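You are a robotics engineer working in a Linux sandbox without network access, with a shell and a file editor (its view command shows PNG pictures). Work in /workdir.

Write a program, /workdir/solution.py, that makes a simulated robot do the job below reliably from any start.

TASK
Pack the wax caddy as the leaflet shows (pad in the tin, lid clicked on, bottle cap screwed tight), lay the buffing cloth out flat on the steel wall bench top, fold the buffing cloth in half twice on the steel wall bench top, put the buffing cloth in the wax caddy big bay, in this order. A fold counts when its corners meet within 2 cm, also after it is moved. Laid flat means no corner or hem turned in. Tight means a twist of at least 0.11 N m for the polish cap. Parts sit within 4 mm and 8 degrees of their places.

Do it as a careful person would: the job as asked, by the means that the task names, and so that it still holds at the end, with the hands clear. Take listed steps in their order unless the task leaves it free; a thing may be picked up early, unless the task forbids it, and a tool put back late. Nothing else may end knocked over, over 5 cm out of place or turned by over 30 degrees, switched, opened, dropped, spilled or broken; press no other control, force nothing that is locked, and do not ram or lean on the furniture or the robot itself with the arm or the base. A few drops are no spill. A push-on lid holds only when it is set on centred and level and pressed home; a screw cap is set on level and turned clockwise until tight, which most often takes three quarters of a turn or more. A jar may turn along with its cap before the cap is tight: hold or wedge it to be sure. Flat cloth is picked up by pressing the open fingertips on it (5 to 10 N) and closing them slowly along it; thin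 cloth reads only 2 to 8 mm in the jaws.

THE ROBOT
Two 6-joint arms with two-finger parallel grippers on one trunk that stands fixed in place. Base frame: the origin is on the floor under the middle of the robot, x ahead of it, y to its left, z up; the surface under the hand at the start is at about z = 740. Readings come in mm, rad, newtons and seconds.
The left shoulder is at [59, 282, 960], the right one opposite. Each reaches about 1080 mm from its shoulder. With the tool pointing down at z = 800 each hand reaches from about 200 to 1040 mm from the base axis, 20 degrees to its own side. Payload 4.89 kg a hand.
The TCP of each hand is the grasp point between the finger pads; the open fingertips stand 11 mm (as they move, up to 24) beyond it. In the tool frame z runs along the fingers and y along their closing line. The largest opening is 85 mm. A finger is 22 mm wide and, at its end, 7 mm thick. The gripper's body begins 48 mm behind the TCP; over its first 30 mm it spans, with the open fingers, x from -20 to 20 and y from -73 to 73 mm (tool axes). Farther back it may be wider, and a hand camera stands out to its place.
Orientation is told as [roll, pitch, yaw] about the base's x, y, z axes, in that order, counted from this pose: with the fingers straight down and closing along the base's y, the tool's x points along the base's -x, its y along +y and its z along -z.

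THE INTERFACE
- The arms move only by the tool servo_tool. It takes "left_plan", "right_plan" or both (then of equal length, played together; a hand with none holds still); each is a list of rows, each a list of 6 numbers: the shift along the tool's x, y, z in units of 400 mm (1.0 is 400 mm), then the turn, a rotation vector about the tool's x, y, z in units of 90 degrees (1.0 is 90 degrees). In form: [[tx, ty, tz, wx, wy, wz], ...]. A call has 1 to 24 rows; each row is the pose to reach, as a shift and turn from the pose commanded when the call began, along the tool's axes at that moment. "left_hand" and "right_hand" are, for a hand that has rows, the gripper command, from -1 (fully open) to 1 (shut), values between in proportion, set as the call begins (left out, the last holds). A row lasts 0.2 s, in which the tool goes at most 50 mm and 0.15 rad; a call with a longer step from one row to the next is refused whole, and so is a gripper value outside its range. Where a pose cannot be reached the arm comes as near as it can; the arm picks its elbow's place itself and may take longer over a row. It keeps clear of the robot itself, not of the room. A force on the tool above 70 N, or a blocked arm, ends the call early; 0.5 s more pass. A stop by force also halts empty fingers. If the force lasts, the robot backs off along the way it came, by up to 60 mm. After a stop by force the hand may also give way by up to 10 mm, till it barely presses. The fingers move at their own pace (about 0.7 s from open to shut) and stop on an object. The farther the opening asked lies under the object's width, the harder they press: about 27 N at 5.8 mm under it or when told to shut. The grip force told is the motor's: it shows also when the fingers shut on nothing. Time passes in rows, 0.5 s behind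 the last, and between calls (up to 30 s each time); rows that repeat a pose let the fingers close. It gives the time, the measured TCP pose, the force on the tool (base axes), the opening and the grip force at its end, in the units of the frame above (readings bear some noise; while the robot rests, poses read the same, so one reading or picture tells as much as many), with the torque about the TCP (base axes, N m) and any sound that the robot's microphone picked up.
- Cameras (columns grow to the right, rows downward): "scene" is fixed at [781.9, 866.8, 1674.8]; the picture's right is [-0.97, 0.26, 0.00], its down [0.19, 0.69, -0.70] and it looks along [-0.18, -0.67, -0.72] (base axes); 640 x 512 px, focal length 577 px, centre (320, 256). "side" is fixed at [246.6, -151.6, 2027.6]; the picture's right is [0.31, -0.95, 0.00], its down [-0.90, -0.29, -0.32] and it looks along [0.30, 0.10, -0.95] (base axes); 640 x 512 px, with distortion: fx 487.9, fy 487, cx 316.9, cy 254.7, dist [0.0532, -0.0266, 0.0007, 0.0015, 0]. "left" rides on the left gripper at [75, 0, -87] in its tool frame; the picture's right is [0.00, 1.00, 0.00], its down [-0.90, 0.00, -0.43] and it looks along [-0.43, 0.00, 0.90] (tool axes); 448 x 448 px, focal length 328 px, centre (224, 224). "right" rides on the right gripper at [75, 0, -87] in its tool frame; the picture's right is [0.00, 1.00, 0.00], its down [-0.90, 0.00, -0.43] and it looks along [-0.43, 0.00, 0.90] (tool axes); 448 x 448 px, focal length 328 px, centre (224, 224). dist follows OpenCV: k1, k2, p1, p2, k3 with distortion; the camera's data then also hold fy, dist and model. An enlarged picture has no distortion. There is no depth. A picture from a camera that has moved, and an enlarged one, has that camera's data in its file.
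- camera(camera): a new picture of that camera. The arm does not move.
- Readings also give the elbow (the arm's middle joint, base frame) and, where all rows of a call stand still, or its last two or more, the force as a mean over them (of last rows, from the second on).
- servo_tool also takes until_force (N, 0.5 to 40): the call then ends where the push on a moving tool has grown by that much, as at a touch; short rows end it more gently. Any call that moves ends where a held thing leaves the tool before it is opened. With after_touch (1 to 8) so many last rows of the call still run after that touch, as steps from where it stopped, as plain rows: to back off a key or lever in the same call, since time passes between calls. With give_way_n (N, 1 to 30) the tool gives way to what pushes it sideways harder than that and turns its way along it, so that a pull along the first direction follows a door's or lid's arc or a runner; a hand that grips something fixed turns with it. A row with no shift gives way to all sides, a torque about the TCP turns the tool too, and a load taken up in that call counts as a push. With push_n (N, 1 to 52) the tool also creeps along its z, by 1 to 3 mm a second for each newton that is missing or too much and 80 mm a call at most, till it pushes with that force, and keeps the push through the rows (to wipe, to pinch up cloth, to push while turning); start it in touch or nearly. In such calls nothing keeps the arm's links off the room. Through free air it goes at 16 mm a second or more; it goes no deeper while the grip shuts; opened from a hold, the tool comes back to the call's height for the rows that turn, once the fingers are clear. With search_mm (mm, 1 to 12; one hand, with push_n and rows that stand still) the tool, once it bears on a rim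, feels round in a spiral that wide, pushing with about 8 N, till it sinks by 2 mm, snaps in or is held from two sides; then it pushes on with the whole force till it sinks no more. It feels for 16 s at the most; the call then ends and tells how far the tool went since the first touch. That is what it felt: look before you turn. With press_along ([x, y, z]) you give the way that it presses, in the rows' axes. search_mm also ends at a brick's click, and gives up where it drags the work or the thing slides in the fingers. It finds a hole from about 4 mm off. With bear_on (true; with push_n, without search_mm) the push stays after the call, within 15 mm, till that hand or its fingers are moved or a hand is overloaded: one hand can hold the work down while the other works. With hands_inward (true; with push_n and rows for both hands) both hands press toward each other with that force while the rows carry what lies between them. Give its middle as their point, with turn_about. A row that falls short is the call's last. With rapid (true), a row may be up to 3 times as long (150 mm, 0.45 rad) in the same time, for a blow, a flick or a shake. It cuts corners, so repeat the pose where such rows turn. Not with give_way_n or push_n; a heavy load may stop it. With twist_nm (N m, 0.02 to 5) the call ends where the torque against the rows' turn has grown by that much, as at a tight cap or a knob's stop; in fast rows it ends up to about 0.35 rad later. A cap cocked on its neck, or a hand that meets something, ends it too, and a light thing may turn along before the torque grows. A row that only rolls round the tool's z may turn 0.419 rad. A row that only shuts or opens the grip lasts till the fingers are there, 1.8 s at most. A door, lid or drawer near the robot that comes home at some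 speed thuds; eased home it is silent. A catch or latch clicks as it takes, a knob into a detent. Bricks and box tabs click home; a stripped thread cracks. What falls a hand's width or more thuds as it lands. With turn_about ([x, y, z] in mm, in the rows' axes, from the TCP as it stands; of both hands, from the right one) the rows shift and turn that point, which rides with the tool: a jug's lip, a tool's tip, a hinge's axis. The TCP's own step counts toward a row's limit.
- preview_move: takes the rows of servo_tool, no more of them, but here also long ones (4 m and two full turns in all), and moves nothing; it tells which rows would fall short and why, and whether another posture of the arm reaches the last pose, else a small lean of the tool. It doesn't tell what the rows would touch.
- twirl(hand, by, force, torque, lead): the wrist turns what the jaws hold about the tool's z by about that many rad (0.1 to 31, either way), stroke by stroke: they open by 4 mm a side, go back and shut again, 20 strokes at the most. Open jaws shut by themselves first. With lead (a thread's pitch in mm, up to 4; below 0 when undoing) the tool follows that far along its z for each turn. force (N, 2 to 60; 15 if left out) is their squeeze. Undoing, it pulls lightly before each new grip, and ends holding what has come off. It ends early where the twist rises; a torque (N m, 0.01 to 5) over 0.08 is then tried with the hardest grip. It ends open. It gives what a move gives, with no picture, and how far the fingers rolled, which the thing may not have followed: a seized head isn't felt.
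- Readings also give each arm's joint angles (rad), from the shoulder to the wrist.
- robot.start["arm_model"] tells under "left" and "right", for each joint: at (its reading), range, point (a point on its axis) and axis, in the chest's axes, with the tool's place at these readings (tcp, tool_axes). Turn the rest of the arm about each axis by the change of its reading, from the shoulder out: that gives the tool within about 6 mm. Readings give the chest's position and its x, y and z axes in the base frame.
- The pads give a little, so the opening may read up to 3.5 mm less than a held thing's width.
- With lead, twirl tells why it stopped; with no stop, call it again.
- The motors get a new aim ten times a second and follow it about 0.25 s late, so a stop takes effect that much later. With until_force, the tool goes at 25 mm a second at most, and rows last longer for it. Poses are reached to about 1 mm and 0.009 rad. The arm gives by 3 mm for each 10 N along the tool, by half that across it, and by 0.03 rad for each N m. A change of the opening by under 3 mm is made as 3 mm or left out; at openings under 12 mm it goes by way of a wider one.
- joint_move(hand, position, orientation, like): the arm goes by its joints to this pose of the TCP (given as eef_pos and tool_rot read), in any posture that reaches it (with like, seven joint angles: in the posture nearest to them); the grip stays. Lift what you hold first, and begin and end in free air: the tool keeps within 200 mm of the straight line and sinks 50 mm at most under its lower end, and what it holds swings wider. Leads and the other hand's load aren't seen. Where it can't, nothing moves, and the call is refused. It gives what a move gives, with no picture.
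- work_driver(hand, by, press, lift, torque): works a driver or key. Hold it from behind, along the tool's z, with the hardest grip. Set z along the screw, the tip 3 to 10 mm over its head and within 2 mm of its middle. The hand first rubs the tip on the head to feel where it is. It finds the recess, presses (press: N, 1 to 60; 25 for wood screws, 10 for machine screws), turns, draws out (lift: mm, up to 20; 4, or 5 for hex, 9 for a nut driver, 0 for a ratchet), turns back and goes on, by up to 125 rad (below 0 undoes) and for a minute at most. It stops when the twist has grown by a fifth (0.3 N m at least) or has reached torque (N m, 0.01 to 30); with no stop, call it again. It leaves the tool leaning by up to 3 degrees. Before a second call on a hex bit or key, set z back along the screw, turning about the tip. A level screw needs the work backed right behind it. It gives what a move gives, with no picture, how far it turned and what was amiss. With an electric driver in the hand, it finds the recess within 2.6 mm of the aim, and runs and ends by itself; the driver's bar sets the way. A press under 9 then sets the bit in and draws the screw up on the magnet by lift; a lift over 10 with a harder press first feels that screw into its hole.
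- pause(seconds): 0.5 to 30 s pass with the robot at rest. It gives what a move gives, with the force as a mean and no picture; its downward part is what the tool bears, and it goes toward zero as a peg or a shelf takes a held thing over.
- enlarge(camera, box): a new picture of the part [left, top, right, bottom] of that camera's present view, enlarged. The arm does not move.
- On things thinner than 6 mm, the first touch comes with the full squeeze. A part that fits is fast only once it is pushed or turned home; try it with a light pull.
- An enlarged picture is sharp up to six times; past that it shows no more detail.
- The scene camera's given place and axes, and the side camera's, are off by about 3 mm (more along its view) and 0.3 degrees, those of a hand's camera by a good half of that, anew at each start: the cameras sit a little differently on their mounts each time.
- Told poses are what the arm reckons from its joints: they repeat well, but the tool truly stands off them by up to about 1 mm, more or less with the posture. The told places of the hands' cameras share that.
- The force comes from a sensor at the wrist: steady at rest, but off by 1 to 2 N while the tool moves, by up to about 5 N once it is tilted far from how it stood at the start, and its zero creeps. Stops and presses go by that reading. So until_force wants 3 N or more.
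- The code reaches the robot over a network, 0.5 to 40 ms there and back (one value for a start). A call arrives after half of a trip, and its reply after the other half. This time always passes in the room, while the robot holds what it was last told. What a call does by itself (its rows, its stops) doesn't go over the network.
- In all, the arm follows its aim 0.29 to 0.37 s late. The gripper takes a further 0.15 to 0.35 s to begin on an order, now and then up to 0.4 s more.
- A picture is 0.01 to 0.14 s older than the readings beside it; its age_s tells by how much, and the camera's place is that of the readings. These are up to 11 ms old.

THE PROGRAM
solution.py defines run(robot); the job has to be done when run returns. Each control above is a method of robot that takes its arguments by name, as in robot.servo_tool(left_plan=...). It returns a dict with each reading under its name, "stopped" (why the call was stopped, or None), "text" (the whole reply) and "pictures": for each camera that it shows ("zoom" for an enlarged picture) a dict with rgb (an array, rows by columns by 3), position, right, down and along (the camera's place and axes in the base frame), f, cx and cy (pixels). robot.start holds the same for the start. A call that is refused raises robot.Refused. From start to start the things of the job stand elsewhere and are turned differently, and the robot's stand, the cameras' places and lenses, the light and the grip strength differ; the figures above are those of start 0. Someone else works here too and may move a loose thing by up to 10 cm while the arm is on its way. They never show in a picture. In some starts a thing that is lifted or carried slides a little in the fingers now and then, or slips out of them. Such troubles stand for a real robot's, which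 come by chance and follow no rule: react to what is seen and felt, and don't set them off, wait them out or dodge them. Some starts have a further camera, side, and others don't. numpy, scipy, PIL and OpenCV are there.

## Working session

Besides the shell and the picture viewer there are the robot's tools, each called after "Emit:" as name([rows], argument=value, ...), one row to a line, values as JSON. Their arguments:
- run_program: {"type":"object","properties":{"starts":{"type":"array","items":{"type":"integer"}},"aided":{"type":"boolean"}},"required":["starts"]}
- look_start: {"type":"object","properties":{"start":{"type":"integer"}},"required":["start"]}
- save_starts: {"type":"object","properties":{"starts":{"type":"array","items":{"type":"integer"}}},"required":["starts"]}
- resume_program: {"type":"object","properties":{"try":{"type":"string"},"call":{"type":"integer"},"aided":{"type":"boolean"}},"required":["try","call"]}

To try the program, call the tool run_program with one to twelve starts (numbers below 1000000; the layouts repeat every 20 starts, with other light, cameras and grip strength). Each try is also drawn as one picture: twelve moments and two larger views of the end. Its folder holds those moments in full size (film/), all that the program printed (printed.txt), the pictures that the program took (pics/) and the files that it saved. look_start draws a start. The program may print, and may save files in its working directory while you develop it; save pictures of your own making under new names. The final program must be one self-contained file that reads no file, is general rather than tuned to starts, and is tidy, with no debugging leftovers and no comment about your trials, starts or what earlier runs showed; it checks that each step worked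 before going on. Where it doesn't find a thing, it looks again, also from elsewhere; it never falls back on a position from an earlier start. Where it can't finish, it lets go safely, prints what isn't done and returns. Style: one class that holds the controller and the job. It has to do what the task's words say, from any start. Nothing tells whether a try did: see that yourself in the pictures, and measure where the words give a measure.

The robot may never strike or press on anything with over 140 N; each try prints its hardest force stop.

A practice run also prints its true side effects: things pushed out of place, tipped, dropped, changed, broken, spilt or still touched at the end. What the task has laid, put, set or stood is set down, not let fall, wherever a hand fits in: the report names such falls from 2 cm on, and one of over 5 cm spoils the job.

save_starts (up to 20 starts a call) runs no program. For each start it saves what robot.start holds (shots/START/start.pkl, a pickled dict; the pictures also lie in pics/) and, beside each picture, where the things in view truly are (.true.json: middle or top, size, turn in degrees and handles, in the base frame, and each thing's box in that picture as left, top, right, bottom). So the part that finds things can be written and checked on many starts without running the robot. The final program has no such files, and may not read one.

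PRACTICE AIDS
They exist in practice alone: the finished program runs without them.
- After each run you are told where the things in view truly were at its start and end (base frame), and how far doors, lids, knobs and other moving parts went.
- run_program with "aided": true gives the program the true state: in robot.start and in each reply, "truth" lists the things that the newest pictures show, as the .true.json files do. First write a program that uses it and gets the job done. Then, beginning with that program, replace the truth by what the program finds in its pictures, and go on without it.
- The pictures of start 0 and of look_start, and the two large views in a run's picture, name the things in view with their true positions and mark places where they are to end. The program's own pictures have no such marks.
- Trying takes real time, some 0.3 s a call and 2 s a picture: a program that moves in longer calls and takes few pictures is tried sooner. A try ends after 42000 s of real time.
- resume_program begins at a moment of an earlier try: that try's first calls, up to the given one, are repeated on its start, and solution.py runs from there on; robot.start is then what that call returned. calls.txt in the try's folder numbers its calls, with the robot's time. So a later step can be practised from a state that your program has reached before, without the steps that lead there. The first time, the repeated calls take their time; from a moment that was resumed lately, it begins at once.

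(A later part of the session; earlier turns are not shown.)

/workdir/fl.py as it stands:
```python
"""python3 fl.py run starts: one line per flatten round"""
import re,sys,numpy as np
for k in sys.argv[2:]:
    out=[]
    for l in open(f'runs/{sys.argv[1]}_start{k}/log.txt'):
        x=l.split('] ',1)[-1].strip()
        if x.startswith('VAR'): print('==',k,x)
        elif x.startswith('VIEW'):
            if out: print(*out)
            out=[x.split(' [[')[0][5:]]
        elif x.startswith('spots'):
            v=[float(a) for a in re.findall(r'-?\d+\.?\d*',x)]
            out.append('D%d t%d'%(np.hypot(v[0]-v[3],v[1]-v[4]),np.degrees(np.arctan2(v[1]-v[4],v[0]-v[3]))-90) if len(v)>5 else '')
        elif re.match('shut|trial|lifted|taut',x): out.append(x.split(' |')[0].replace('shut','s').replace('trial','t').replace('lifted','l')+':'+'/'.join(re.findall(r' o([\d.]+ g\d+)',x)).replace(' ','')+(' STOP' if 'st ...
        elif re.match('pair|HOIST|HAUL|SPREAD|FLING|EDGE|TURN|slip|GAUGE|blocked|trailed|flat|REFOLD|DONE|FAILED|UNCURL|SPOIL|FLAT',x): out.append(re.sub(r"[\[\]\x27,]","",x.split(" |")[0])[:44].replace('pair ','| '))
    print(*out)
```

```bash
cd /workdir; cat src/70_fold.py src/90_main.py src/dev.py exps/spoil.py exps/full.py
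```

```text
    # -------------------------------------------------------- folding and stowing

    def fold_across(self, middles):
        """Lifts the cloth at both ends of the crease till its halves hang, and lays them down toward the caddy."""
        near, far = middles[[1, 3]]
        along = self.unit(far - near)
        turn, yaws = self.wrap(self.bearing(along) - QUARTER), (QUARTER, QUARTER)
        ends = far - 12 * along, near + 12 * along
        if not self.pinch({hand: (xy, turn + QUARTER) for hand, xy in zip(HANDS, ends)}, [20]):
            return False
        width = np.linalg.norm(ends[0] - ends[1]) + 1
        last = np.array([min(680, self.leaflet[:, 0].min() - 45) - CLOTH / 2, self.work[1] - 56])
        while self.span("left", self.leaning(last + (width / 2, 0), TABLE + 14, 0.0, (0, -1), STEEP)) > 785:
            last[1] += 3

        def way(*steps):
            return [(last + (0, back), TABLE + z, -QUARTER, yaws, (0, -1), lean * STEEP) for back, z, lean in steps]
        self.abreast([(np.mean(ends, 0), TABLE + 155, turn, yaws), *way((290, 148, 0))], width, step=25, hold=3)
        self.abreast(way((155, 115, 0.15), (100, 70, 0.45)), width, step=148, turn=0.4, rapid=True)
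        self.abreast(way((60, 42, 0.85), (25, 25, 1), (0, 14, 1)), width, step=20)
        self.say("fold1 laid")  # dev
        return True

    def withdraw(self, opening, shifts):
        """Opens the hands, draws them off the cloth by {hand: shift} and raises them."""
        self.stand(dict.fromkeys(shifts, opening))
        self.follow({hand: [self.pose(hand) + [*shift, 0, 0, 0] + [0, 0, up, 0, 0, 0] for up in (0, 80)]
                     for hand, shift in shifts.items()}, step=12)

    def view_strip(self, heel):
        """The near and the far open corner of the once folded cloth, or None if its layers do not cover."""
        middle = heel + (CLOTH / 2, CLOTH / 4)
        self.fly({"left": [self.raised("left", 930), self.eye(middle, 400, (0, 90))]}, {"left": 85})
        self.note(self.robot.pause(seconds=0.5))
        pic = self.picture("left", [*middle, TABLE], 200)
        far, near, hinge = (self.outermost(pic, middle + np.sign(way) * (CLOTH / 2, CLOTH / 4), way)
                            for way in DIAGONALS[[0, 1, 3]])
        self.log("STRIP heel", heel, "near", near, "far", far, "hinge", hinge); self.report()  # dev
        if any(xy is None for xy in (far, near, hinge)):
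            return None
        return (near, far) if np.hypot(*(far - near)) < CLOTH + 12 and np.hypot(*(far - hinge)) < CLOTH / 2 + 8 else None

    def catch_hem(self, heel, corner, entry):
        """While the right hand lifts the strip by its heel, the left one slips a finger under the near hem, entry
        from the crease, runs along that hem to the open corner and shuts on both layers."""
        def left(x, y, z, opening):
            return self.spatula(heel + (x, y), TABLE + z, -QUARTER, (-1, 0), opening)

        def right(x, y, z):
            return self.leaning(heel + (x, y), TABLE + z, 0.0, (0, -1), STEEP)
        x, y = corner - heel
        self.fly({"left": [self.at(heel + (0, 150), 900, -QUARTER)]}, {"left": 76})
        for *place, opening, lifted, step in (
                (-20, 85, 60, 76, (20, 26, 42), 20), (-14, entry, 8, 76, (20, 26, 42), 20),
                (22, entry, 8, 76, (20, 26, 42), 10), (22, 48, 9, 44, (20, 26, 42), 6), (20, 64, 9, 12, (18, 24, 34), 6),
                (20 + x / 2, 94, 7.4, 12, (16, 21, 26), 10), (21 + x, y - 21, 7.4, 12, (15, 19, 22), 10)):
            self.follow({"left": [left(*place, opening)], "right": [right(*lifted)]}, step=step, turn=0.11,
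                        grips={"left": opening})
            self.short({"left": left(*place, opening), "right": right(*lifted)})  # dev
            if place[1] == entry or self.PEEK and place[1] < 70: self.peek("at%d_%d" % tuple(place[:2]))  # dev
        self.stand({"left": 0})
        self.peek("caught")  # dev
        return self.holds_cloth(*HANDS) and self.opening("left") > TWO_PLIES[0]

    def swing(self, far, turn, width, *way):
        """Moves the held hem along the strip through steps of (x, z, lean, twist): the place of the left fingertips
        from the far corner, their lean, and the twist of the right hand, which holds the hem nearer to its edge."""
        ahead, aside = self.turned(np.eye(2), turn)
        paths = {hand: [] for hand in HANDS}
        for x, z, lean, twist in way:
            xy = far + x * ahead - INSET * aside
            paths["left"].append(self.leaning(xy, TABLE + z, turn - QUARTER, ahead, lean))
            paths["right"].append(self.leaning(xy - 9 * np.cos(twist) * ahead - width * aside,
                                               TABLE + z + 9 * np.sin(twist), turn - twist, -aside, STEEP))
        self.follow(paths, step=20, turn=0.11)
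        self.short({hand: path[-1] for hand, path in paths.items()})  # dev

    def fold_over(self, far):
        """Draws the strip back from the leaflet and lays the held hem over onto the far one, which the left camera
        keeps in sight; gives the middle of the folded cloth."""
        y = self.fingertips("left")[1]
        width = y - self.fingertips("right")[1]
        far = np.array([min(far[0] - 40, self.leaflet[:, 0].min() - 150), y + INSET])
        near = far - (CLOTH - 10, 0)
        self.swing(far, 0.0, width, (-258, 50, -0.4, 0.6), (-222, 83, -0.5, 0.87))
        for step in ((-137, 141, -0.1, QUARTER), (-70, 111, 0.3, 2.0), (-36, 62, 0.5, 2.35), (-16, 15, 0.6, 2.7)):
            self.note(self.robot.pause(seconds=0.5))
            seen = self.outermost(self.picture("left", [*far, TABLE], 70), far, DIAGONALS[0])
            self.log("FAR expected", far, "seen", seen, "tips", self.fingertips("left")); self.report()  # dev
            far = far if seen is None else seen - 2
            self.swing(far, self.bearing(far - near), width, step)
        self.peek("laid")  # dev
        self.withdraw(15, {"left": (26, 0, 10), "right": (0, -22, 16)})
        return far - CLOTH / 4

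    def fold_twice(self):
        """Folds the flat cloth; gives the middles of its sides, or None if a fold does not measure right."""
        for _ in range(4):
            middles, size = self.gauge("left", self.cloth.mean(0), 210)
            if size.min() < CLOTH - 20:
                return None
            if self.fold_across(middles):
                break
        else:
            return None
        heel, back_off = self.fingertips("right")[:2] - (12, 18), (0, -17, 14)
        held = self.holds_cloth(*HANDS)
        self.withdraw(24, {"left": back_off})
        for entry in (30, 20):
            corners = self.view_strip(heel) if held else None
            if corners is None:
                break
            if self.catch_hem(heel, corners[0], entry):
                middles, size = self.gauge("right", self.fold_over(corners[1]), 140)
                return middles if np.abs(size - CLOTH / 2 - 2).max() < 10.5 else None
            self.withdraw(24, {"left": (-30, 0, 15)})
            held = self.holds_cloth("right")
        self.withdraw(24, {"right": back_off})
        return None

    def stow(self, middles, heel):
        """Takes the folded cloth by the corner where all its layers join, the one nearest to heel, and draws it
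        cornerwise over the caddy's rim into the bay; gives where that corner then is."""
        centre = middles.mean(0)
        heel = min(middles + np.roll(middles, 1, 0) - centre, key=lambda xy: np.linalg.norm(xy - heel))
        ahead, forward = self.unit(heel - centre), DIAGONALS[3]
        depth, opening = 23, 56
        start, end = heel - depth * ahead, self.caddy["bay"] + (98 - depth) * forward
        if not self.pinch({"right": (start, self.bearing(-ahead))}, [15], opening=opening):
            return heel
        self.report()  # dev
        turns = [start, end - np.clip((end - start) @ forward, 0, 330) * forward, end]
        tail, way = centre, [self.leaning(start, TABLE + 20, self.bearing(-ahead))]
        for first, second in zip(turns, turns[1:]):
            for xy in np.linspace(first, second, int(np.linalg.norm(second - first) / 20) + 2)[1:]:
                tail = xy + 70 * self.unit(tail - xy)
                z = np.interp(np.linalg.norm(xy - end), (0, 60, 260, 330), (760, 800, 800, 760))
                way.append(self.leaning(xy, z, self.bearing(tail - xy)))
        self.move("right", *way, self.leaning(end, 750, way[-1][5]), step=25)
        self.say("in bay", ["right"]); self.report()  # dev
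        heel = self.pose("right")[:2] + depth * forward
        self.unpinch(["right"], opening)
        return heel

    def fold_cloth(self):
        """Lays the cloth flat and folds it, anew if a fold goes wrong; gives the middles of its sides."""
        self.work = np.array([min(760, self.leaflet[:, 0].min() - 45) - 195, max(self.caddy["bay"][1] + 380, 10)])
        while True:
            self.flatten()
            middles = self.fold_twice()
            if middles is not None:
                return middles
            self.log("REFOLD")  # dev

    def stow_cloth(self, middles):
        heel = middles.mean(0) - 100
        for _ in range(3):
            heel = self.stow(middles, heel)
            middles, size = self.gauge("right", self.spot_cloth("right", heel, 310)[1], 140)
            if middles is None or size.max() > 180:
                break
            if np.abs(self.cloth - self.caddy["bay"]).max() < 108:
                return
        raise Unfinished("the cloth does not lie folded in the bay")

    # ------------------------------------------------------------------- the job

    def let_down(self):
        """Lowers whatever a hand still holds till it bears, and opens the hand."""
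        for hand in HANDS:
            if self.state[hand + "_grip_force"] > 2 and self.opening(hand) > 0.7:
                pose = self.pose(hand)
                self.move(hand, self.at(pose, TABLE + 28, pose[5]), step=5, until_force=4)
                self.stand({hand: min(85, self.opening(hand) + 12)})

    def do(self):
        steps = ["pack the caddy", "lay the cloth flat and fold it twice", "put the cloth in the bay"]
        try:
            self.pack_caddy()
            steps.pop(0)
            middles = self.fold_cloth()
            steps.pop(0)
            self.stow_cloth(middles)
            print("The job is done.")
        except (Unfinished, self.robot.Refused) as trouble:
            print(f"Stopped, as {trouble}. Not done: {'; '.join(steps)}.")
            self.let_down()
        for hand in HANDS:
            self.park(hand)


def run(robot):
    WaxKitJob(robot).do()


import time, json
TRUE={'tin':'paste wax tin','pad':'applicator pad','lid':'wax tin lid','bottle':'polish bottle','cap':'polish cap','brush':'detail brush'}
class Dev(WaxKitJob):
    def __init__(s, robot):
        super().__init__(robot); s.T0=time.time(); s.f=open('log.txt','a'); s.T={}; s.n=0; s.tag='x'; s.note(robot.start)
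        if 'left_eef_pos' not in s.state: s.note(robot.pause(seconds=.5))
    def note(s,r):
        for t in r.get('truth') or []: s.T[t['name']]=t
        r=super().note(r)
        if r.get('pictures'): s.fresh=s.state['t']
        if r.get('stopped') and not any(w in r['stopped'] for w in ('changed by as muc','left the tool')) or 'short' in (r.get('text') or ''):
            import inspect; s.log('  !STOP',[f.function for f in inspect.stack()[1:7] if f.function not in('play','follow','move')],(r.get('stopped') or '')[:160],[l[:160] for l in r['text'].split('\n') if 'short' in l or 'hardest' in l])
        return r
    def log(s,*a):
        np.set_printoptions(precision=1,suppress=True,linewidth=250)
        print('[%4.0f %5.1f]'%(time.time()-s.T0,s.state['t']),*a,file=s.f,flush=True)
    def truth(s,name):
        for t in s.state.get('truth') or []:
            if t['name']==TRUE.get(name,name): return t
    def say(s,tag,hands=HANDS):
        st=s.state
        s.log(tag,*[f"| {h[0]} {st[h+'_eef_pos']} F{st[h+'_contact_force']} o{st[h+'_opening']} g{st[h+'_grip_force']}" for h in hands],(st['stopped'] or '')[:70],[l for l in st['text'].split('\n') if 'heard' in l] or '')
    def picture(s,hand,around=None,half=None):
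        import inspect
        pic=super().picture(hand,around,half); s.n+=1
        fr=inspect.stack()[1]; 
        for fr in inspect.stack()[1:]:
            if not fr.function.startswith('<'): break
        name='p%03d_%s_%s'%(s.n,fr.function,str(fr.frame.f_locals.get('name','')).replace(' ',''))
        d={k:(v.tolist() if isinstance(v,np.ndarray) else v) for k,v in pic.items() if k not in('rgb','image')}
        d.update(truth=s.state.get('truth'),cloth=s.truth('buffing cloth'),known=s.T,hand=hand,pose=s.pose(hand).tolist(),opening=s.opening(hand),t=s.state['t'],around=None if around is None else [float(v) for v in around])
        cv2.imwrite(name+'.png',pic['rgb'][:,:,::-1]); json.dump(d,open(name+'.json','w')); return pic
    def true_at(s,name):
        t=s.truth(name.replace('filled ','')); return t and (t['centre'],t['tilt'])
    def in_hand(s,hand,name): return ''
    def own(s):
        c=s.T.get('buffing cloth'); return None if c is None else np.array(c['own_corners'])
    def viewed(s,corners):
        if time.time()-s.T0>s.LIMIT: raise Unfinished('dev time limit')
        if not s.truth('buffing cloth'): s.scene()
        c=s.T.get('buffing cloth')
        if c is None: s.log('VIEW %.3f'%s.share(),sorted(round(float(k.doubt),1) for k in corners)[:5]); return
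        O=s.own(); f=lambda k:(lambda d:'%.1f%s'%(k.doubt,'T%d'%d.argmin() if d.min()<9 else ''))(np.linalg.norm(O[:,:2]-k.xy,axis=1))
        s.log('VIEW p%d %.3f'%(s.n-4,s.share()),c['lies_open'],c['top_z'],' '.join(f(k) for k in sorted(corners,key=lambda k:k.doubt)[:5]),O.astype(int).tolist())
    def gauged(s,middles,sizes):
        if not s.truth('buffing cloth'): s.scene()
        O=s.own()
        if O is None: s.log('GAUGE',np.mean(sizes,0)); return
        s.log('GAUGE p%d'%(s.n-1),'size',np.mean(sizes,0),'spread %.0f'%np.linalg.norm(O-O[:,None],axis=2).max(),O.astype(int).tolist(),'mid',np.mean(middles,0).round(1).tolist(),'diff',np.mean(middles[0]-middles[1],0))
    SWING=False; LIMIT=4000; fresh=-1
    def report(s):
        if not s.truth('buffing cloth') or s.fresh!=s.state['t']: s.scene()
        if not s.truth('buffing cloth') and s.robot.start.get('truth') is not None: s.note(s.robot.camera(camera='right'))
        O=s.own()
        if O is not None and s.truth('buffing cloth'): s.log('   true',O.round(1).tolist(),s.T['buffing cloth']['top_z'])
    def short(s,poses):
        for h,p in poses.items():
            e=np.linalg.norm((s.pose(h)-p)[:3]); a=np.abs((s.pose(h)-p)[3:]).max()
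            if e>3 or a>.05: s.log('  SHORT',h,round(e),round(a,2),p.round(1),s.state['stopped'])
    def peek(s,name,h='left'):
        p=s.pose(h); s.picture(h,p[:3]+s.axes(p)@[0,0,25],80); s.say(name); s.report()
    BRISK=True; PEEK=False; GRAB=(23,56,0); BENCH=False; ARC=((-137,141,-0.1,QUARTER),(-70,111,.3,2.0),(-36,62,.5,2.35),(-16,15,.6,2.7))
    STRIP=((6,-40,50,.6,70,55),(6,-12,12,.6,70,55),(6,24,12,.6,70,55),(36,24,9,.2,44,50),(52,25,8,0,12,32),(66,26,8,0,5,20),(92,26,8,0,5,14),(92,26,8,0,0,14),(135,26,8,0,6,14))
    def bench_trial(s,start,ahead,depth,opening,twist):
        yaw=s.pose('right')[5]; s.move('right',s.leaning(start+35*ahead,795,yaw),s.leaning(start+50*ahead,795,yaw),s.leaning(start+70*ahead,760,yaw),s.leaning(start+70*ahead,746,yaw),step=25)
        s.say('in bay (bench)',['right']); s.report(); s.unpinch(['right'],opening); return start+(70+depth)*ahead
    def bias(s,b): s.ARC=((-141+b,137+b,-0.1,QUARTER),(-76+1.5*b,108+.85*b,.3,2.0),(-43+1.8*b,60+.55*b,.5,2.35),(-24+2*b,15,.6,2.7))
    def scene(s):
        if s.robot.start.get('truth') is not None: s.note(s.robot.camera(camera='scene'))
    def sweep(s):
        s.survey([]); b=s.caddy['bay']; n={'left':0,'right':0}
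        for i in range(10):
            s.scene(); todo=[s.T[TRUE[k]] for k in ['bottle','brush','tin','lid','pad','cap'] if TRUE[k] in s.T]
            todo=[t for t in todo if b[1]+100<t['centre'][1]<b[1]+790 and t['centre'][2]>735]
            if not todo: break
            t=todo[0]; p=t['centre']; d=t['size'][0]; z=max(747,740+t['size'][2]-25)+s.tip(d); h='left' if p[1]>20 else 'right'
            if t.get('tilt',0)>30: z=747+s.tip(d)
            if s.pose(OTHER[h])[2]<1000: s.park(OTHER[h])
            s.travel(h,s.at(p,880,0),min(85,d+26)); s.move(h,s.at(p,z,0)); s.stand({h:0}); j=n[h]; n[h]+=1
            q=b+([-310+70*(j%3),885-70*(j//3)] if h=='left' else [-320+70*(j%3),-190+70*(j//3)])
            s.fly({h:[s.at(p,890,0),s.at(q,890,0),s.at(q,z+40,0)]}); s.move(h,s.at(q,z+8,0),step=20); s.stand({h:min(85,d+20)}); s.fly({h:[s.at(q,900,0)]})
        s.loose={}; s.log('swept',[(k,s.T[TRUE[k]]['centre']) for k in TRUE if TRUE[k] in s.T],b)
def spoil(s,k):
    h=np.zeros(len(s.cloth)); cost,spots,side=s.best_hem(s.corners(h),h,30,[]); w=s.take_hem(spots,20)
    if w is None: return
    low=HANDS[k%2]; s.log('SPOIL',side,low,'knot' if k%3==0 else '')
    def go(steps,**o): s.follow({hd:[s.leaning(s.work+(side*x,SIDE[hd]*(w/2-3*(t>0))),TABLE+z+(t if hd!=low else 0),0) for x,z,t in steps] for hd in HANDS},**o)
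    go([(70,315,45)],step=30,hold=2); go([(95,262,45),(120,222,45),(40,195,45),(-80,110,30),(-162,70,0),(-200,26,0)],step=25)
    s.abreast([(s.work+(side*-192,0),TABLE+1,0,(0,0))],w-16,step=10); s.stand(dict.fromkeys(HANDS,40),rows=3,push_n=5)
    s.follow({hd:[s.pose(hd)+[0,SIDE[hd]*28,0,0,0,0]] for hd in HANDS},step=6,push_n=5); s.lift_off(HANDS)
    s.spot_cloth('left',s.work,310)
    if k%3==0:
        way=np.array([side,SIDE[low]]); xy=s.cloth[(s.cloth@way).argmax()]-way*(13,30); s.park(OTHER[low])
        if s.pinch({low:(xy,0.0)},[15]): s.move(low,s.pose(low)-[0,0,12,0,0,0]); s.unpinch([low])
    s.haul(side)
def run(robot):
    import traceback,os,re
    k=int((re.findall(r'start(\d+)',os.getcwd()) or [0])[-1]); s=Dev(robot); s.SWING=k not in(106,108,113,114); s.PEEK=True; s.LIMIT=4100; s.log('VAR',s.SWING)
    try:
        s.sweep(); s.work=np.array([min(760, s.leaflet[:, 0].min() - 45) - 195, max(s.caddy["bay"][1] + 380, 10)])
        s.flatten(); s.log('FLAT 1')
        if time.time()-s.T0<3000:
            spoil(s,k); s.lays=0; s.SWING=True; s.cloth=s.cloth+0; s.flatten(); s.log('FLAT 2')
        s.log('DONE')
    except Exception as e: s.log('FAILED',repr(e),traceback.format_exc()[-600:])
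ROUNDS=16
def run(robot):
    import traceback,os,re
    k=int((re.findall(r'start(\d+)',os.getcwd()) or [0])[-1]); s=Dev(robot); s.log('VAR')
    try:
        try: s.pack_caddy(); s.log('PACKED')
        except Exception as e:
            s.log('FAILED PACK',repr(e),traceback.format_exc()[-600:]); s.stand({h:85 for h in HANDS}); s.follow({h:[s.raised(h,900)] for h in HANDS}); s.sweep()
        s.stow_cloth(s.fold_cloth()); s.log('DONE')
    except Exception as e: s.log('FAILED',repr(e),traceback.format_exc()[-600:])
    for h in HANDS: s.park(h)
```

```bash
cd /workdir; ls runs | tail -14; grep -n "STOP" runs/057_start113/log.txt | cut -c1-330 | head -40
```

```text
056_start110
056_start111
057_start106
057_start108
057_start112
057_start113
057_start114
057_start115
057_start116
057_start117
057_start118
057_start119
057_start132
057_start138
125:[2852 390.9]   !STOP ['uncurl', 'flatten', 'run']  ["right hand out of reach, approached as far as the arm can: row 1 (row 1: the arm would meet the robot's body; short by 4.0 mm and 0.0 rad)"]
126:[2859 391.7]   !STOP ['fly', 'travel', 'park', 'uncurl']  ["right hand out of reach, approached as far as the arm can: row 1 (row 1: the arm would meet the robot's body; short by 81.0 mm and 0.0 rad)"]
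127:[2865 392.5]   !STOP ['fly', 'travel', 'park', 'uncurl']  ["right hand out of reach, approached as far as the arm can: row 1 (row 1: the arm would meet the robot's body; short by 82.0 mm and 0.0 rad)"]
128:[2901 397.5]   !STOP ['fly', 'travel', 'park', 'look_from']  ["right hand out of reach, approached as far as the arm can: row 1 (row 1: the arm would meet the robot's body; short by 82.0 mm and 0.0 rad)"]
129:[2903 398.4]   !STOP ['fly', 'travel', 'park', 'look_from']  ["right hand out of reach, approached as far as the arm can: row 1 (row 1: the arm would meet the robot's body; short by 82.0 mm and 0.0 rad)"]
133:[2927 407.3]   !STOP ['fly', 'travel', 'park', 'uncurl']  ["right hand out of reach, approached as far as the arm can: row 1 (row 1: the arm would meet the robot's body; short by 81.0 mm and 0.0 rad)"]
134:[2930 408.1]   !STOP ['fly', 'travel', 'park', 'uncurl']  ["right hand out of reach, approached as far as the arm can: row 1 (row 1: the arm would meet the robot's body; short by 81.0 mm and 0.0 rad)"]
138:[3004 419.5]   !STOP ['fly', 'uncurl', 'flatten', 'run']  ["right hand out of reach, approached as far as the arm can: row 1 (row 1: the arm would meet the robot's body; short by 46.0 mm and 0.0 rad)"]
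153:[3129 431.4]   !STOP ['uncurl', 'flatten', 'run', '<module>'] stopped in row 4 (right hand): the force on the tool passed its limit at 76 N (the readings are from after the stop); the commanded pose is now the measured one ['stops so far: 1, the hardest at 76 N']
159:[3162 434.0]   !STOP ['uncurl', 'flatten', 'run', '<module>'] stopped in row 11 (right hand): the force on the tool passed its limit at 72 N (the readings are from after the stop); the commanded pose is now the measured on ['stops so far: 2, the hardest at 76 N']
165:[3191 436.5]   !STOP ['uncurl', 'flatten', 'run', '<module>'] stopped in row 10 (right hand): the force on the tool passed its limit at 80 N (the readings are from after the stop); the commanded pose is now the measured on ['stops so far: 3, the hardest at 80 N']
169:[3219 438.7]   !STOP ['uncurl', 'flatten', 'run', '<module>'] stopped in row 9 (right hand): the force on the tool passed its limit at 72 N (the readings are from after the stop); the commanded pose is now the measured one ['stops so far: 4, the hardest at 80 N']
```

```bash
cd /workdir; for s in 132 138 115; do echo == $s; grep -n "STOP" runs/057_start$s/log.txt | cut -c1-330 | head -20; done; ls runs/057_start132 | grep -v '^p[0-9]'
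```

```text
== 132
51:[2105 289.0]   !STOP ['fly', 'travel', 'park', 'look_from'] stopped in row 6 (left hand): the force on the tool passed its limit at 100 N (the readings are from after the stop); the commanded pose is now the measured one ['stops so far: 1, the hardest at 100 N']
== 138
3:[ 185  54.5]   !STOP ['fly', 'sweep', 'run', '<module>']  ["right hand out of reach, approached as far as the arm can: row 9 (row 9: the arm would meet the robot's body; short by 34.0 mm and 0.0 rad)"]
4:[ 188  55.4]   !STOP ['sweep', 'run', '<module>']  ["right hand out of reach, approached as far as the arm can: row 1 (row 1: the arm would meet the robot's body; short by 17.0 mm and 0.0 rad)"]
5:[ 227  68.1]   !STOP ['fly', 'sweep', 'run', '<module>']  ["left hand out of reach, approached as far as the arm can: row 10 (row 10: the arm would meet the robot's body; short by 35.0 mm and 0.0 rad)"]
6:[ 230  68.9]   !STOP ['sweep', 'run', '<module>']  ["left hand out of reach, approached as far as the arm can: row 1 (row 1: the arm would meet the robot's body; short by 16.0 mm and 0.0 rad)"]
7:[ 246  73.7]   !STOP ['sweep', 'run', '<module>']  ["left hand out of reach, approached as far as the arm can: row 1 (row 1: the arm would meet the robot's body; short by 5.0 mm and 0.0 rad)"]
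8:[ 274  83.1]   !STOP ['sweep', 'run', '<module>']  ["left hand out of reach, approached as far as the arm can: row 1 (row 1: the arm would meet the robot's body; short by 6.0 mm and 0.0 rad)"]
9:[ 303  93.1]   !STOP ['sweep', 'run', '<module>']  ["left hand out of reach, approached as far as the arm can: row 1 (row 1: the arm would meet the robot's body; short by 6.0 mm and 0.0 rad)"]
10:[ 313  96.5]   !STOP ['fly', 'sweep', 'run', '<module>']  ["left hand out of reach, approached as far as the arm can: row 3 (row 3: the arm would meet the robot's body; short by 43.0 mm and 0.0 rad)"]
11:[ 316  97.4]   !STOP ['sweep', 'run', '<module>']  ["left hand out of reach, approached as far as the arm can: row 1 (row 1: the arm would meet the robot's body; short by 19.0 mm and 0.0 rad)"]
12:[ 331 102.5]   !STOP ['sweep', 'run', '<module>']  ["left hand out of reach, approached as far as the arm can: row 1 (row 1: the arm would meet the robot's body; short by 5.0 mm and 0.0 rad)"]
13:[ 358 112.0]   !STOP ['sweep', 'run', '<module>']  ["left hand out of reach, approached as far as the arm can: row 1 (row 1: the arm would meet the robot's body; short by 6.0 mm and 0.0 rad)"]
80:[2819 390.2]   !STOP ['fly', 'travel', 'park', 'look_from'] stopped in row 3 (left hand): the force on the tool passed its limit at 116 N (the readings are from after the stop) (hand on the other arm); the commanded pose ['stops so far: 1, the hardest at 116 N']
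== 115
4:[ 179  54.0]   !STOP ['stand', 'sweep', 'run', '<module>', '_run_code'] stopped in row 1 (left hand): the force on the tool passed its limit at 70 N (the readings are from after the stop); the commanded pose is now the measured one ['stops so far: 1, the hardest at 70 N']
calls.txt
film
film.png
log.txt
pics
printed.txt
solution.py
```

```bash
cd /workdir; sed -n 40,56p runs/057_start132/log.txt | cut -c1-260; echo; sed -n 68,84p runs/057_start138/log.txt | cut -c1-260; echo; sed -n 108,135p runs/057_start113/log.txt | cut -c1-260
```

```text
[1749 253.1] VIEW p38 0.300 0.33 792.0 0.5T3 3.4T2 4.9T1 7.7 [[684, -87, 744], [539, 62, 741], [731, -79, 744], [733, -136, 741]]
[1750 253.1] pair 10.0 -1
[1750 253.1] SPREAD
[1750 253.1] spots {'left': (array([558.,  34.]), 61), 'right': (array([ 714., -104.]), 19)}
[1867 265.6] shut | l [572.5, 21.7, 766.9] F[1.2, 0.3, 6.9] o3.2 g4.8 | r [701.5, -91.7, 767.6] F[0.0, -1.1, 7.3] o3.2 g3.4  
[1883 267.1] trial | l [572.4, 21.9, 788.7] F[0.6, 0.7, -0.2] o2.8 g4.2 | r [701.3, -92.0, 789.0] F[-0.3, 0.1, -0.3] o2.0 g22.3  
[1901 268.7] trial | l [572.5, 22.0, 837.0] F[1.0, 0.3, -0.7] o2.8 g3.8 | r [700.9, -91.9, 838.2] F[-0.3, -0.1, 0.1] o2.0 g21.7  
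[1942 272.3] lifted | l [565.4, 96.4, 1089.8] F[0.4, 0.4, -0.2] o2.8 g3.6 | r [565.5, -75.4, 1089.6] F[-0.1, 0.3, 0.2] o2.0 g21.8  
[1978 276.1] taut 307 | l [564.5, 163.6, 1090.0] F[0.5, -1.4, -0.3] o2.4 g3.9 | r [566.0, -143.8, 1089.8] F[-0.1, 2.1, -0.6] o2.0 g21.4 stopped in row 16 (left hand): the force on the tool changed by as muc 
[1978 276.1] FLING pull
[2020 280.3] drawn | l [726.6, 159.7, 817.6] F[0.2, -1.0, -0.1] o2.4 g2.7 | r [726.7, -139.2, 818.9] F[-0.2, 1.8, -0.2] o2.0 g21.8  
[2105 289.0]   !STOP ['fly', 'travel', 'park', 'look_from'] stopped in row 6 (left hand): the force on the tool passed its limit at 100 N (the readings are from after the stop); the commanded pose is now the measured one ['stops so far: 1, the hardest at 100 N
[2137 300.0] VIEW p44 0.257 0.27 800.0 0.8T0 2.6 3.8 5.3 6.7 [[716, 317, 742], [873, 239, 755], [827, 269, 749], [727, 117, 800]]
[2137 300.0] pair 23.4 1
[2137 300.0] HOIST [720.8 318.1] 0.8
[2137 300.0] spots {'left': (array([733., 288.]), 0)}
[2202 310.4] shut | l [734.0, 287.2, 765.1] F[-1.0, 0.6, 8.6] o2.8 g5.0  

[2590 355.0] VIEW p48 0.464 0.48 782.0 1.3T3 1.4T0 2.5 6.4 7.1 [[729, 165, 741], [744, -82, 742], [567, -52, 741], [522, 10, 741]]
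[2590 355.0] pair 2.9 1
[2590 355.0] SPREAD
[2590 355.0] spots {'left': (array([705., 143.]), -64), 'right': (array([554.,  19.]), -57)}
[2728 368.4] shut | l [697.9, 135.6, 765.5] F[0.5, -1.6, 5.8] o2.8 g8.0 | r [562.6, 25.8, 765.4] F[-0.8, -0.9, 5.5] o0.0 g0.1  
[2738 369.4] slip stop | l [696.7, 135.8, 786.4] F[-0.7, -0.4, 0.1] o2.8 g7.3 | r [562.0, 25.6, 788.8] F[-0.5, -0.1, 0.2] o0.4 g0.0 stopped in row 3 (right hand): the held thing left the tool; the comma 
[2749 370.6] trial | l [697.8, 135.5, 790.5] F[-0.5, -0.6, -0.4] o2.8 g7.1 | r [563.3, 25.5, 790.2] F[-0.4, 0.2, -0.3] o0.8 g0.0  
[2806 385.1] VIEW p53 0.452 0.47 781.0 0.9T3 1.7 1.8T0 5.0 7.1 [[721, 165, 741], [744, -79, 742], [566, -53, 742], [536, 27, 742]]
[2807 385.1] pair 10.0 -1
[2807 385.1] SPREAD
[2807 385.1] spots {'left': (array([573.,  32.]), 112), 'right': (array([ 641., -106.]), -55)}
[2816 389.2] blocked | l [573.8, 29.4, 841.0] F[-3.5, -0.5, 23.1] o36.4 g0.1 | r [640.7, -108.3, 819.4] F[3.3, -0.7, -23.4] o36.0 g0.1  
[2819 390.2]   !STOP ['fly', 'travel', 'park', 'look_from'] stopped in row 3 (left hand): the force on the tool passed its limit at 116 N (the readings are from after the stop) (hand on the other arm); the commanded pose ['stops so far: 1, the hardest at 116 N
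[2849 400.3] VIEW p58 0.451 0.47 781.0 0.6T3 1.4 1.7T0 5.4 6.4 [[721, 165, 741], [744, -79, 742], [566, -53, 742], [536, 27, 742]]
[2850 400.3] pair 10.0 1
[2850 400.3] SPREAD
[2850 400.3] spots {'left': (array([645.,  89.]), -56), 'right': (array([ 612., -108.]), 39)}

[2742 381.3] strip 36 | l [528.9, -157.5, 807.6] F[-0.5, -0.1, 0.6] o2.4 g34.4 | r [478.2, -147.2, 780.0] F[2.2, 0.7, 1.2] o43.9 g0.0  
[2743 381.3] s36 | l [528.9, -157.5, 807.6] F[-0.5, -0.1, 0.6] o2.4 g34.4 | r [478.2, -147.2, 780.0] F[2.2, 0.7, 1.2] o43.9 g0.0  
[2743 381.3]    true [[621.0, -241.0, 741.0], [441.0, -162.0, 741.0], [441.0, 111.0, 741.0], [726.0, 35.0, 742.0]] 805.0
[2757 382.6] strip 52 | l [528.3, -159.2, 792.0] F[-0.4, -0.3, 0.7] o2.4 g34.5 | r [463.0, -154.1, 769.2] F[2.0, 0.7, 1.1] o12.0 g0.1  
[2776 384.2] strip 66 | l [527.7, -164.6, 782.5] F[-0.3, -0.2, 0.6] o2.4 g34.7 | r [449.6, -152.9, 766.6] F[2.4, 0.6, 0.9] o4.1 g0.0  
[2777 384.2] s66 | l [527.7, -164.6, 782.5] F[-0.3, -0.2, 0.6] o2.4 g34.7 | r [449.6, -152.9, 766.6] F[2.4, 0.6, 0.9] o4.1 g0.0  
[2777 384.2]    true [[623.0, -241.0, 742.0], [427.0, -143.0, 754.0], [442.0, 114.0, 741.0], [726.0, 35.0, 741.0]] 777.0
[2790 385.4] strip 88 | l [526.1, -166.6, 777.2] F[-0.2, 0.0, 0.6] o2.4 g35.4 | r [427.9, -145.7, 766.4] F[2.6, 0.6, 1.5] o4.1 g0.3  
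[2791 385.4] s88 | l [526.1, -166.6, 777.2] F[-0.2, 0.0, 0.6] o2.4 g35.4 | r [427.9, -145.7, 766.4] F[2.6, 0.6, 1.5] o4.1 g0.3  
[2791 385.4]    true [[623.0, -241.0, 742.0], [426.0, -136.0, 757.0], [442.0, 114.0, 741.0], [726.0, 35.0, 741.0]] 770.0
[2803 386.7] strip 106 | l [526.5, -166.5, 777.1] F[0.0, 0.0, 0.6] o2.4 g34.5 | r [411.2, -140.7, 766.8] F[2.4, 0.9, 1.2] o3.6 g0.1  
[2804 386.7] s106 | l [526.5, -166.5, 777.1] F[0.0, 0.0, 0.6] o2.4 g34.5 | r [411.2, -140.7, 766.8] F[2.4, 0.9, 1.2] o3.6 g0.1  
[2804 386.7]    true [[623.0, -241.0, 742.0], [429.0, -157.0, 741.0], [442.0, 114.0, 741.0], [726.0, 35.0, 741.0]] 770.0
[2820 388.1] strip 106 | l [526.6, -166.4, 777.1] F[0.1, -0.3, 0.5] o2.4 g34.7 | r [410.5, -142.1, 764.4] F[2.2, 0.8, 0.9] o1.7 g35.2  
[2840 390.1] strip 157 | l [526.6, -167.5, 776.8] F[0.0, 0.0, 0.3] o2.4 g35.4 | r [361.5, -126.2, 767.0] F[2.4, 0.8, 0.8] o5.3 g0.1  
[2841 390.1] s157 | l [526.6, -167.5, 776.8] F[0.0, 0.0, 0.3] o2.4 g35.4 | r [361.5, -126.2, 767.0] F[2.4, 0.8, 0.8] o5.3 g0.1  
[2841 390.1]    true [[623.0, -241.0, 742.0], [429.0, -154.0, 741.0], [442.0, 114.0, 741.0], [726.0, 35.0, 741.0]] 770.0
[2852 390.9]   !STOP ['uncurl', 'flatten', 'run']  ["right hand out of reach, approached as far as the arm can: row 1 (row 1: the arm would meet the robot's body; short by 4.0 mm and 0.0 rad)"]
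[2859 391.7]   !STOP ['fly', 'travel', 'park', 'uncurl']  ["right hand out of reach, approached as far as the arm can: row 1 (row 1: the arm would meet the robot's body; short by 81.0 mm and 0.0 rad)"]
[2865 392.5]   !STOP ['fly', 'travel', 'park', 'uncurl']  ["right hand out of reach, approached as far as the arm can: row 1 (row 1: the arm would meet the robot's body; short by 82.0 mm and 0.0 rad)"]
[2901 397.5]   !STOP ['fly', 'travel', 'park', 'look_from']  ["right hand out of reach, approached as far as the arm can: row 1 (row 1: the arm would meet the robot's body; short by 82.0 mm and 0.0 rad)"]
[2903 398.4]   !STOP ['fly', 'travel', 'park', 'look_from']  ["right hand out of reach, approached as far as the arm can: row 1 (row 1: the arm would meet the robot's body; short by 82.0 mm and 0.0 rad)"]
[2925 406.4] VIEW p69 0.892 0.89 765.0 0.7T3 1.0T2 1.6T0 3.5T1 7.0 [[636, -237, 742], [408, -163, 741], [444, 119, 741], [727, 36, 741]]
[2925 406.4] flat? side 245 dent 31 ['4', '10', '43', '8']
[2925 406.4] UNCURL [ 354.6 -151.8] [ 604.1 -230.5]
[2927 407.3]   !STOP ['fly', 'travel', 'park', 'uncurl']  ["right hand out of reach, approached as far as the arm can: row 1 (row 1: the arm would meet the robot's body; short by 81.0 mm and 0.0 rad)"]
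[2930 408.1]   !STOP ['fly', 'travel', 'park', 'uncurl']  ["right hand out of reach, approached as far as the arm can: row 1 (row 1: the arm would meet the robot's body; short by 81.0 mm and 0.0 rad)"]
[2930 408.1] spots {'left': (array([ 608., -218.]), -108)}
```

```bash
cd /workdir; python3 fl.py 057 112 132 138 118 | cut -c1-200; head -c 600 runs/057_start132/calls.txt
```

```text
== 112 VAR True
p13 0.298 0.3 788.0 3.6T3 4.0 4.2 4.6 5.9 | 28.8 1 HOIST 710.2 326.3 3.6  s:1.9g38 t:1.9g38 t:1.9g38 trailed 0.7 0.7
p18 0.264 0.27 792.0 4.6 4.6 5.0 5.5 5.6T3 | 13.8 1 HOIST 584.5  44.8 4.6  s:6.1g7 t:3.2g39 t:3.2g38 trailed -0.7 -0.7
p23 0.292 0.3 793.0 1.5 3.5 4.1 5.2 5.4 | 8.1 -1 HOIST 489.2  42.  1.5  s:9.9g33 t:9.6g32
p28 0.306 0.32 794.0 2.3 3.1 3.6 4.1 5.5 | 10.2 -1 SPREAD D152 t-12 s:2.4g16/1.9g12 t:2.4g16/1.9g12 t:2.4g16/1.9g12 l:2.4g16/1.9g12 taut 189:2.4g16/1.9g12 STOP FLING swing
p33 0.316 0.33 778.0 1.5T1 3.5 3.5 6.1 6.9 | 9.0 -1 SPREAD D192 t6 s:6.1g22/6.4g29 t:2.4g38/2.9g16 t:2.4g39/2.9g16 l:2.4g39/2.9g16 taut 174:2.4g38/2.9g16 STOP FLING pull
p38 0.287 0.29 785.0 0.6 1.7T1 3.2 4.1 4.5 | 3.5 -1 SPREAD D180 t14 s:8.3g30/2.9g38 t:8.0g29/2.9g39
p43 0.263 0.27 781.0 0.5 4.0 4.5 5.2 6.3 | 12.5 1 HOIST 680.1 123.7 0.5  s:6.7g5 t:2.4g38 t:2.4g38 trailed 0.7 0.7
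p48 0.275 0.28 778.0 3.9 4.7 5.1 5.3 5.9 | 17.2 -1 HOIST 585.8  25.1 3.9  s:2.9g11 t:2.9g10 t:2.9g11 trailed -0.7 -0.7
p53 0.218 0.22 790.0 1.8 5.7 8.5 8.5 8.6 | 19.9 -1 HOIST 559.  -28.5 1.8  s:3.2g39 t:3.2g39 t:3.2g38 trailed -0.7  0.7
p58 0.237 0.24 788.0 2.9 4.3 4.9 5.1 7.5T1 | 11.3 -1 SPREAD D184 t31 s:2.9g38/2.4g38 t:2.9g38/2.4g38 t:2.9g38/2.4g38 l:2.9g38/2.4g38 taut 221:2.9g38/2.4g38 STOP FLING edge
p63 0.368 0.38 786.0 3.2 3.7 5.8 10.7 | 9.3 -1 SPREAD D237 t3 s:5.1g10/6.4g5 t:5.1g10/2.4g38
p68 0.351 0.36 786.0 3.5 4.8 7.9 9.8 10.9 | 13.0 1 SPREAD D169 t30 s:6.4g7/2.4g39 t:1.9g39/2.4g38 t:1.9g38/2.4g38 l:1.9g38/2.4g38 taut 148:1.9g38/1.9g39 STOP FLING pull
p73 0.347 0.36 787.0 0.2T1 1.4T2 4.5 4.5 5.9 | 6.1 -1 SPREAD D179 t-2 s:2.4g10/4.0g6 t:1.9g10/3.5g5
p78 0.347 0.36 777.0 0.9T2 1.5T1 2.6 3.7 5.0 | 9.5 -1 SPREAD D176 t-10 s:3.2g39/1.9g33 t:3.2g38/1.6g32 t:3.2g39/1.6g32 l:3.2g39/1.6g33 taut 206:3.2g38/1.6g32 STOP FLING pull FAILED Unfinished(dev time
== 132 VAR True
p13 0.291 0.3 788.0 2.5 3.8T3 4.4 4.4 6.1 | 29.8 1 HOIST 835.1 362.  2.5  s:2.4g8 t:2.0g7 t:2.0g7 trailed 0.7 0.7
p18 0.243 0.27 811.0 1.0T1 2.2T2 3.4 3.8 4.2 | 14.5 -1 HOIST 651.2  15.5 1.0  s:7.6g20 t:3.2g21 t:3.2g21 trailed -0.7 -0.7
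p23 0.323 0.34 809.0 1.3T3 9.1 | 12.4 -1 SPREAD D220 t-66 s:3.2g4/4.0g22 t:2.8g3/3.6g22
p28 0.309 0.33 807.0 1.0T3 4.2 7.0 | 16.6 -1 HOIST 644.2 -27.1 1.0  s:2.4g7 t:2.4g7 t:2.4g7 trailed  0.7 -0.7
p33 0.304 0.33 795.0 0.8T3 2.4T2 5.6T1 7.5 | 8.6 1 SPREAD D199 t46 s:4.0g22/2.8g4 t:4.0g21/2.8g3
p38 0.300 0.33 792.0 0.5T3 3.4T2 4.9T1 7.7 | 10.0 -1 SPREAD D208 t48 s:3.2g4/3.2g3 t:2.8g4/2.0g22 t:2.8g3/2.0g21 l:2.8g3/2.0g21 taut 307:2.4g3/2.0g21 STOP FLING pull
p44 0.257 0.27 800.0 0.8T0 2.6 3.8 5.3 6.7 | 23.4 1 HOIST 720.8 318.1 0.8  s:2.8g5 t:2.8g4 t:2.8g5 trailed 0.7 0.7
p49 0.352 0.38 786.0 0.2T2 2.8 2.9T0 3.8 6.2 | 7.1 1 SPREAD D215 t-38 s:8.8g21/2.8g9 t:2.4g7/2.8g9 t:2.4g8/2.8g9 l:2.4g8/2.8g9 taut 256:2.4g7/2.8g9 STOP FLING pull
p54 0.461 0.49 774.0 0.5T2 1.0T0 4.1 4.2 5.2 | 6.0 1 SPREAD D330 t-12 s:2.4g20/3.6g2 t:2.4g20/2.4g21 t:2.4g20/2.4g22 l:2.4g20/2.4g21 taut 360:2.4g20/2.4g21 STOP FLING pull
p59 0.316 0.35 760.0 0.8T2 2.2 3.3T0 4.1 5.0 | 5.9 1 SPREAD D222 t-1 s:0.4g1/2.4g22 t:0.0g0/2.4g21
p64 0.326 0.36 768.0 0.5T2 2.2T0 3.7 3.9 5.0 | 8.6 1 SPREAD D194 t6 s:3.6g8/2.0g21 t:3.6g7/2.0g21 t:3.2g7/2.0g21 l:3.2g7/2.0g22 taut 185:3.2g21/2.0g21 STOP FLING pull
p69 0.353 0.38 783.0 0.4T2 1.9T0 2.7 3.9 6.2 | 2.8 1 SPREAD D228 t-10 s:7.6g8/3.2g22 t:2.4g22/2.8g22 t:2.4g21/2.8g21 l:2.4g21/2.8g21 taut 221:2.4g21/2.8g21 STOP FLING swing
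p74 0.299 0.33 774.0 1.9T0 2.7 3.0T2 3.5 6.8 | 7.2 1 SPREAD D231 t-3 s:3.6g4/3.6g8 t:3.2g3/3.6g7 FAILED Unfinished(dev time limit) Traceback 
== 138 VAR True
p13 0.299 0.31 794.0 5.0 6.3 6.6T3 7.0T1 9.0 | 23.8 1 HOIST 560.3 242.4 5.0  s:2.8g6 t:2.8g5 t:2.8g6 trailed -0.7 -0.7
p18 0.273 0.29 809.0 2.4 3.0T0 3.4 7.2 7.8 | 8.3 1 SPREAD D240 t-45 s:3.6g2/2.8g11 t:3.6g3/2.4g11
p23 0.266 0.28 811.0 1.2T0 3.2 4.7 5.3 6.5 | 9.9 -1 HOIST 568.2  83.1 1.2  s:2.4g27 t:2.4g26 t:2.4g27 trailed 0.7 0.7
p28 0.346 0.36 794.0 1.0T0 1.3T2 2.4 3.9 4.1 | 4.9 1 SPREAD D238 t-47 s:0.8g2/2.4g11 slip stop t:0.0g0/2.4g11
p33 0.355 0.37 794.0 1.0T2 1.1T0 2.9 4.9 6.0 | 5.9 1 SPREAD D215 t-45 s:6.0g4/3.6g2 slip stop t:0.0g21/2.4g26
p38 0.356 0.38 794.0 0.5T0 1.0T2 1.9 5.1 6.5 | 6.8 1 SPREAD D227 t-45 s:0.4g1/2.4g27 t:0.0g0/2.4g26
p43 0.356 0.37 790.0 0.5T0 1.6T2 2.6 5.3 5.8 | 9.4 -1 SPREAD D172 t-18 s:2.4g26/2.4g8 t:2.4g26/2.4g8 t:2.4g26/2.4g8 l:2.4g26/2.4g8 taut 153:2.4g26/2.4g8 STOP FLING pull
p48 0.464 0.48 782.0 1.3T3 1.4T0 2.5 6.4 7.1 | 2.9 1 SPREAD D195 t-50 s:2.8g8/0.0g0 slip stop t:2.8g7/0.8g0
p53 0.452 0.47 781.0 0.9T3 1.7 1.8T0 5.0 7.1 | 10.0 -1 SPREAD D153 t26 blocked
p58 0.451 0.47 781.0 0.6T3 1.4 1.7T0 5.4 6.4 | 10.0 1 SPREAD D199 t-9 s:1.5g0/2.8g8 t:0.0g21/2.8g8
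p63 0.457 0.47 781.0 0.7T3 1.2T0 2.1 5.1 5.2 | 10.7 1 SPREAD D251 t-27 s:2.8g9/4.8g5 t:2.8g9/4.1g3 t:2.8g10/4.1g3 l:2.8g10/4.1g2 taut 272:2.8g10/4.3g5 STOP FLING pull
p68 0.618 0.63 775.0 1.2T0 1.9T1 5.7 5.8 | 3.3 -1 SPREAD D215 t55 s:2.4g27/3.2g2 t:2.4g26/2.4g26 t:2.4g26/2.4g26 l:2.4g27/2.4g27 taut 197:2.4g26/2.4g26 STOP FLING swing
p73 0.759 0.77 765.0 0.4T1 1.0T0 1.6T3 2.5 3.0 HAUL
p78 0.903 0.92 759.0 0.7T0 0.8T1 1.5T3 2.4 flat? side 259 dent 1 2 10 25 10 UNCURL  385.3 -104.7  525.3 -108.5  s:3.2g3 t:2.8g3 FAILED Unfinished(dev time limit) Traceback 
== 118 VAR True
p13 0.304 0.31 794.0 5.4 5.7T3 6.4 7.1T1 8.9 | 23.6 -1 HOIST 559.8 238.9 5.4  s:2.4g23 t:2.4g23 t:2.4g23 trailed -0.7 -0.7
p18 0.223 0.24 803.0 3.7 6.2 6.4 7.1 7.7 | 10.9 -1 SPREAD D229 t-47 s:3.3g23/4.0g23 t:3.3g23/2.9g23 t:3.3g23/2.9g23 l:3.3g23/2.4g24 taut 270:3.3g23/2.4g23 STOP FLING pull
p23 0.318 0.32 772.0 0.5T1 3.1 3.3 4.0 5.2 | 8.7 1 HOIST 559.4  78.8 0.5  s:2.9g6 t:2.9g7 t:2.9g6 trailed -0.7  0.7
p28 0.497 0.5 781.0 0.3T3 0.6T1 4.7 4.7 5.0 | 5.6 1 SPREAD D316 t52 s:2.4g23/2.9g7 t:2.4g23/2.9g6 t:2.4g23/2.9g7 l:2.4g23/2.9g6 taut 359:2.4g23/3.3g7 STOP FLING pull
p33 0.643 0.64 761.0 0.9T3 1.4T1 4.0T0 6.4 6.7 | 5.5 -1 SPREAD D213 t46 s:2.4g24/2.4g24 t:2.4g23/2.4g24 t:2.4g23/2.4g23 l:2.4g24/2.4g23 taut 198:2.4g24/2.4g23 STOP FLING swing
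p38 0.797 0.8 777.0 0.9T1 2.0T3 4.1T0 5.8T2 8.2 HAUL
p43 0.962 0.96 759.0 0.8T1 1.4T3 3.2T0 4.2T2 flat? side 285 dent 4 6 19 6 13 HAUL
p48 0.979 0.98 758.0 0.7T1 1.6T3 3.0T0 4.2T2 flat? side 282 dent 3 5 20 10 11 FLAT 1 D238 t-5 s:2.9g5/4.8g2 t:2.9g5/2.4g24 t:2.9g5/2.4g23 l:2.9g5/2.4g23 taut 213:2.9g5/2.4g23 STOP SPOIL -1 left
p54 0.914 0.91 759.0 0.7T1 1.2T0 1.3T3 5.8 8.0 flat? side 262 dent 8 4 46B 7 7 UNCURL 351.3 203.4 491.  206.5  s:1.5g3 t:1.1g3
p59 0.900 0.89 759.0 0.8T1 1.2T3 1.5T0 5.3 8.2 flat? side 250 dent 7 4 45B 6 7 UNCURL 359.3 217.3 498.2 212.4  s:2.4g23 t:2.4g23
p69 0.884 0.88 760.0 0.7T1 1.1T3 1.1T0 5.0 5.1 flat? side 268 dent 8 11 22 11 5 HAUL
p74 0.984 0.98 759.0 0.7T1 1.4T3 1.8T0 3.5T2 flat? side 282 dent 1 6 16 7 7 FLAT 2 DONE
1 1.9 s servo_tool
2 3.7 s servo_tool
3 3.7 s camera
4 3.7 s camera
5 5.4 s servo_tool
6 5.4 s camera
7 5.4 s camera
8 6.8 s servo_tool
9 6.8 s camera
10 6.9 s camera
11 9.2 s servo_tool
12 9.2 s camera
13 9.2 s camera
14 11.6 s servo_tool
15 11.6 s camera
16 11.6 s camera
17 13.2 s servo_tool
18 13.2 s camera
19 13.2 s camera
20 14.4 s camera
21 16.3 s servo_tool
22 17.3 s servo_tool
23 19.4 s servo_tool
24 21.8 s servo_tool
25 22.8 s servo_tool
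26 24.2 s servo_tool
27 25.3 s servo_tool
28 25.3 s camera
29 27.1 s servo_tool
30 28.1 s servo_tool
31 30.2 s servo_tool
32 32.0 s servo_tool
33 33.
```

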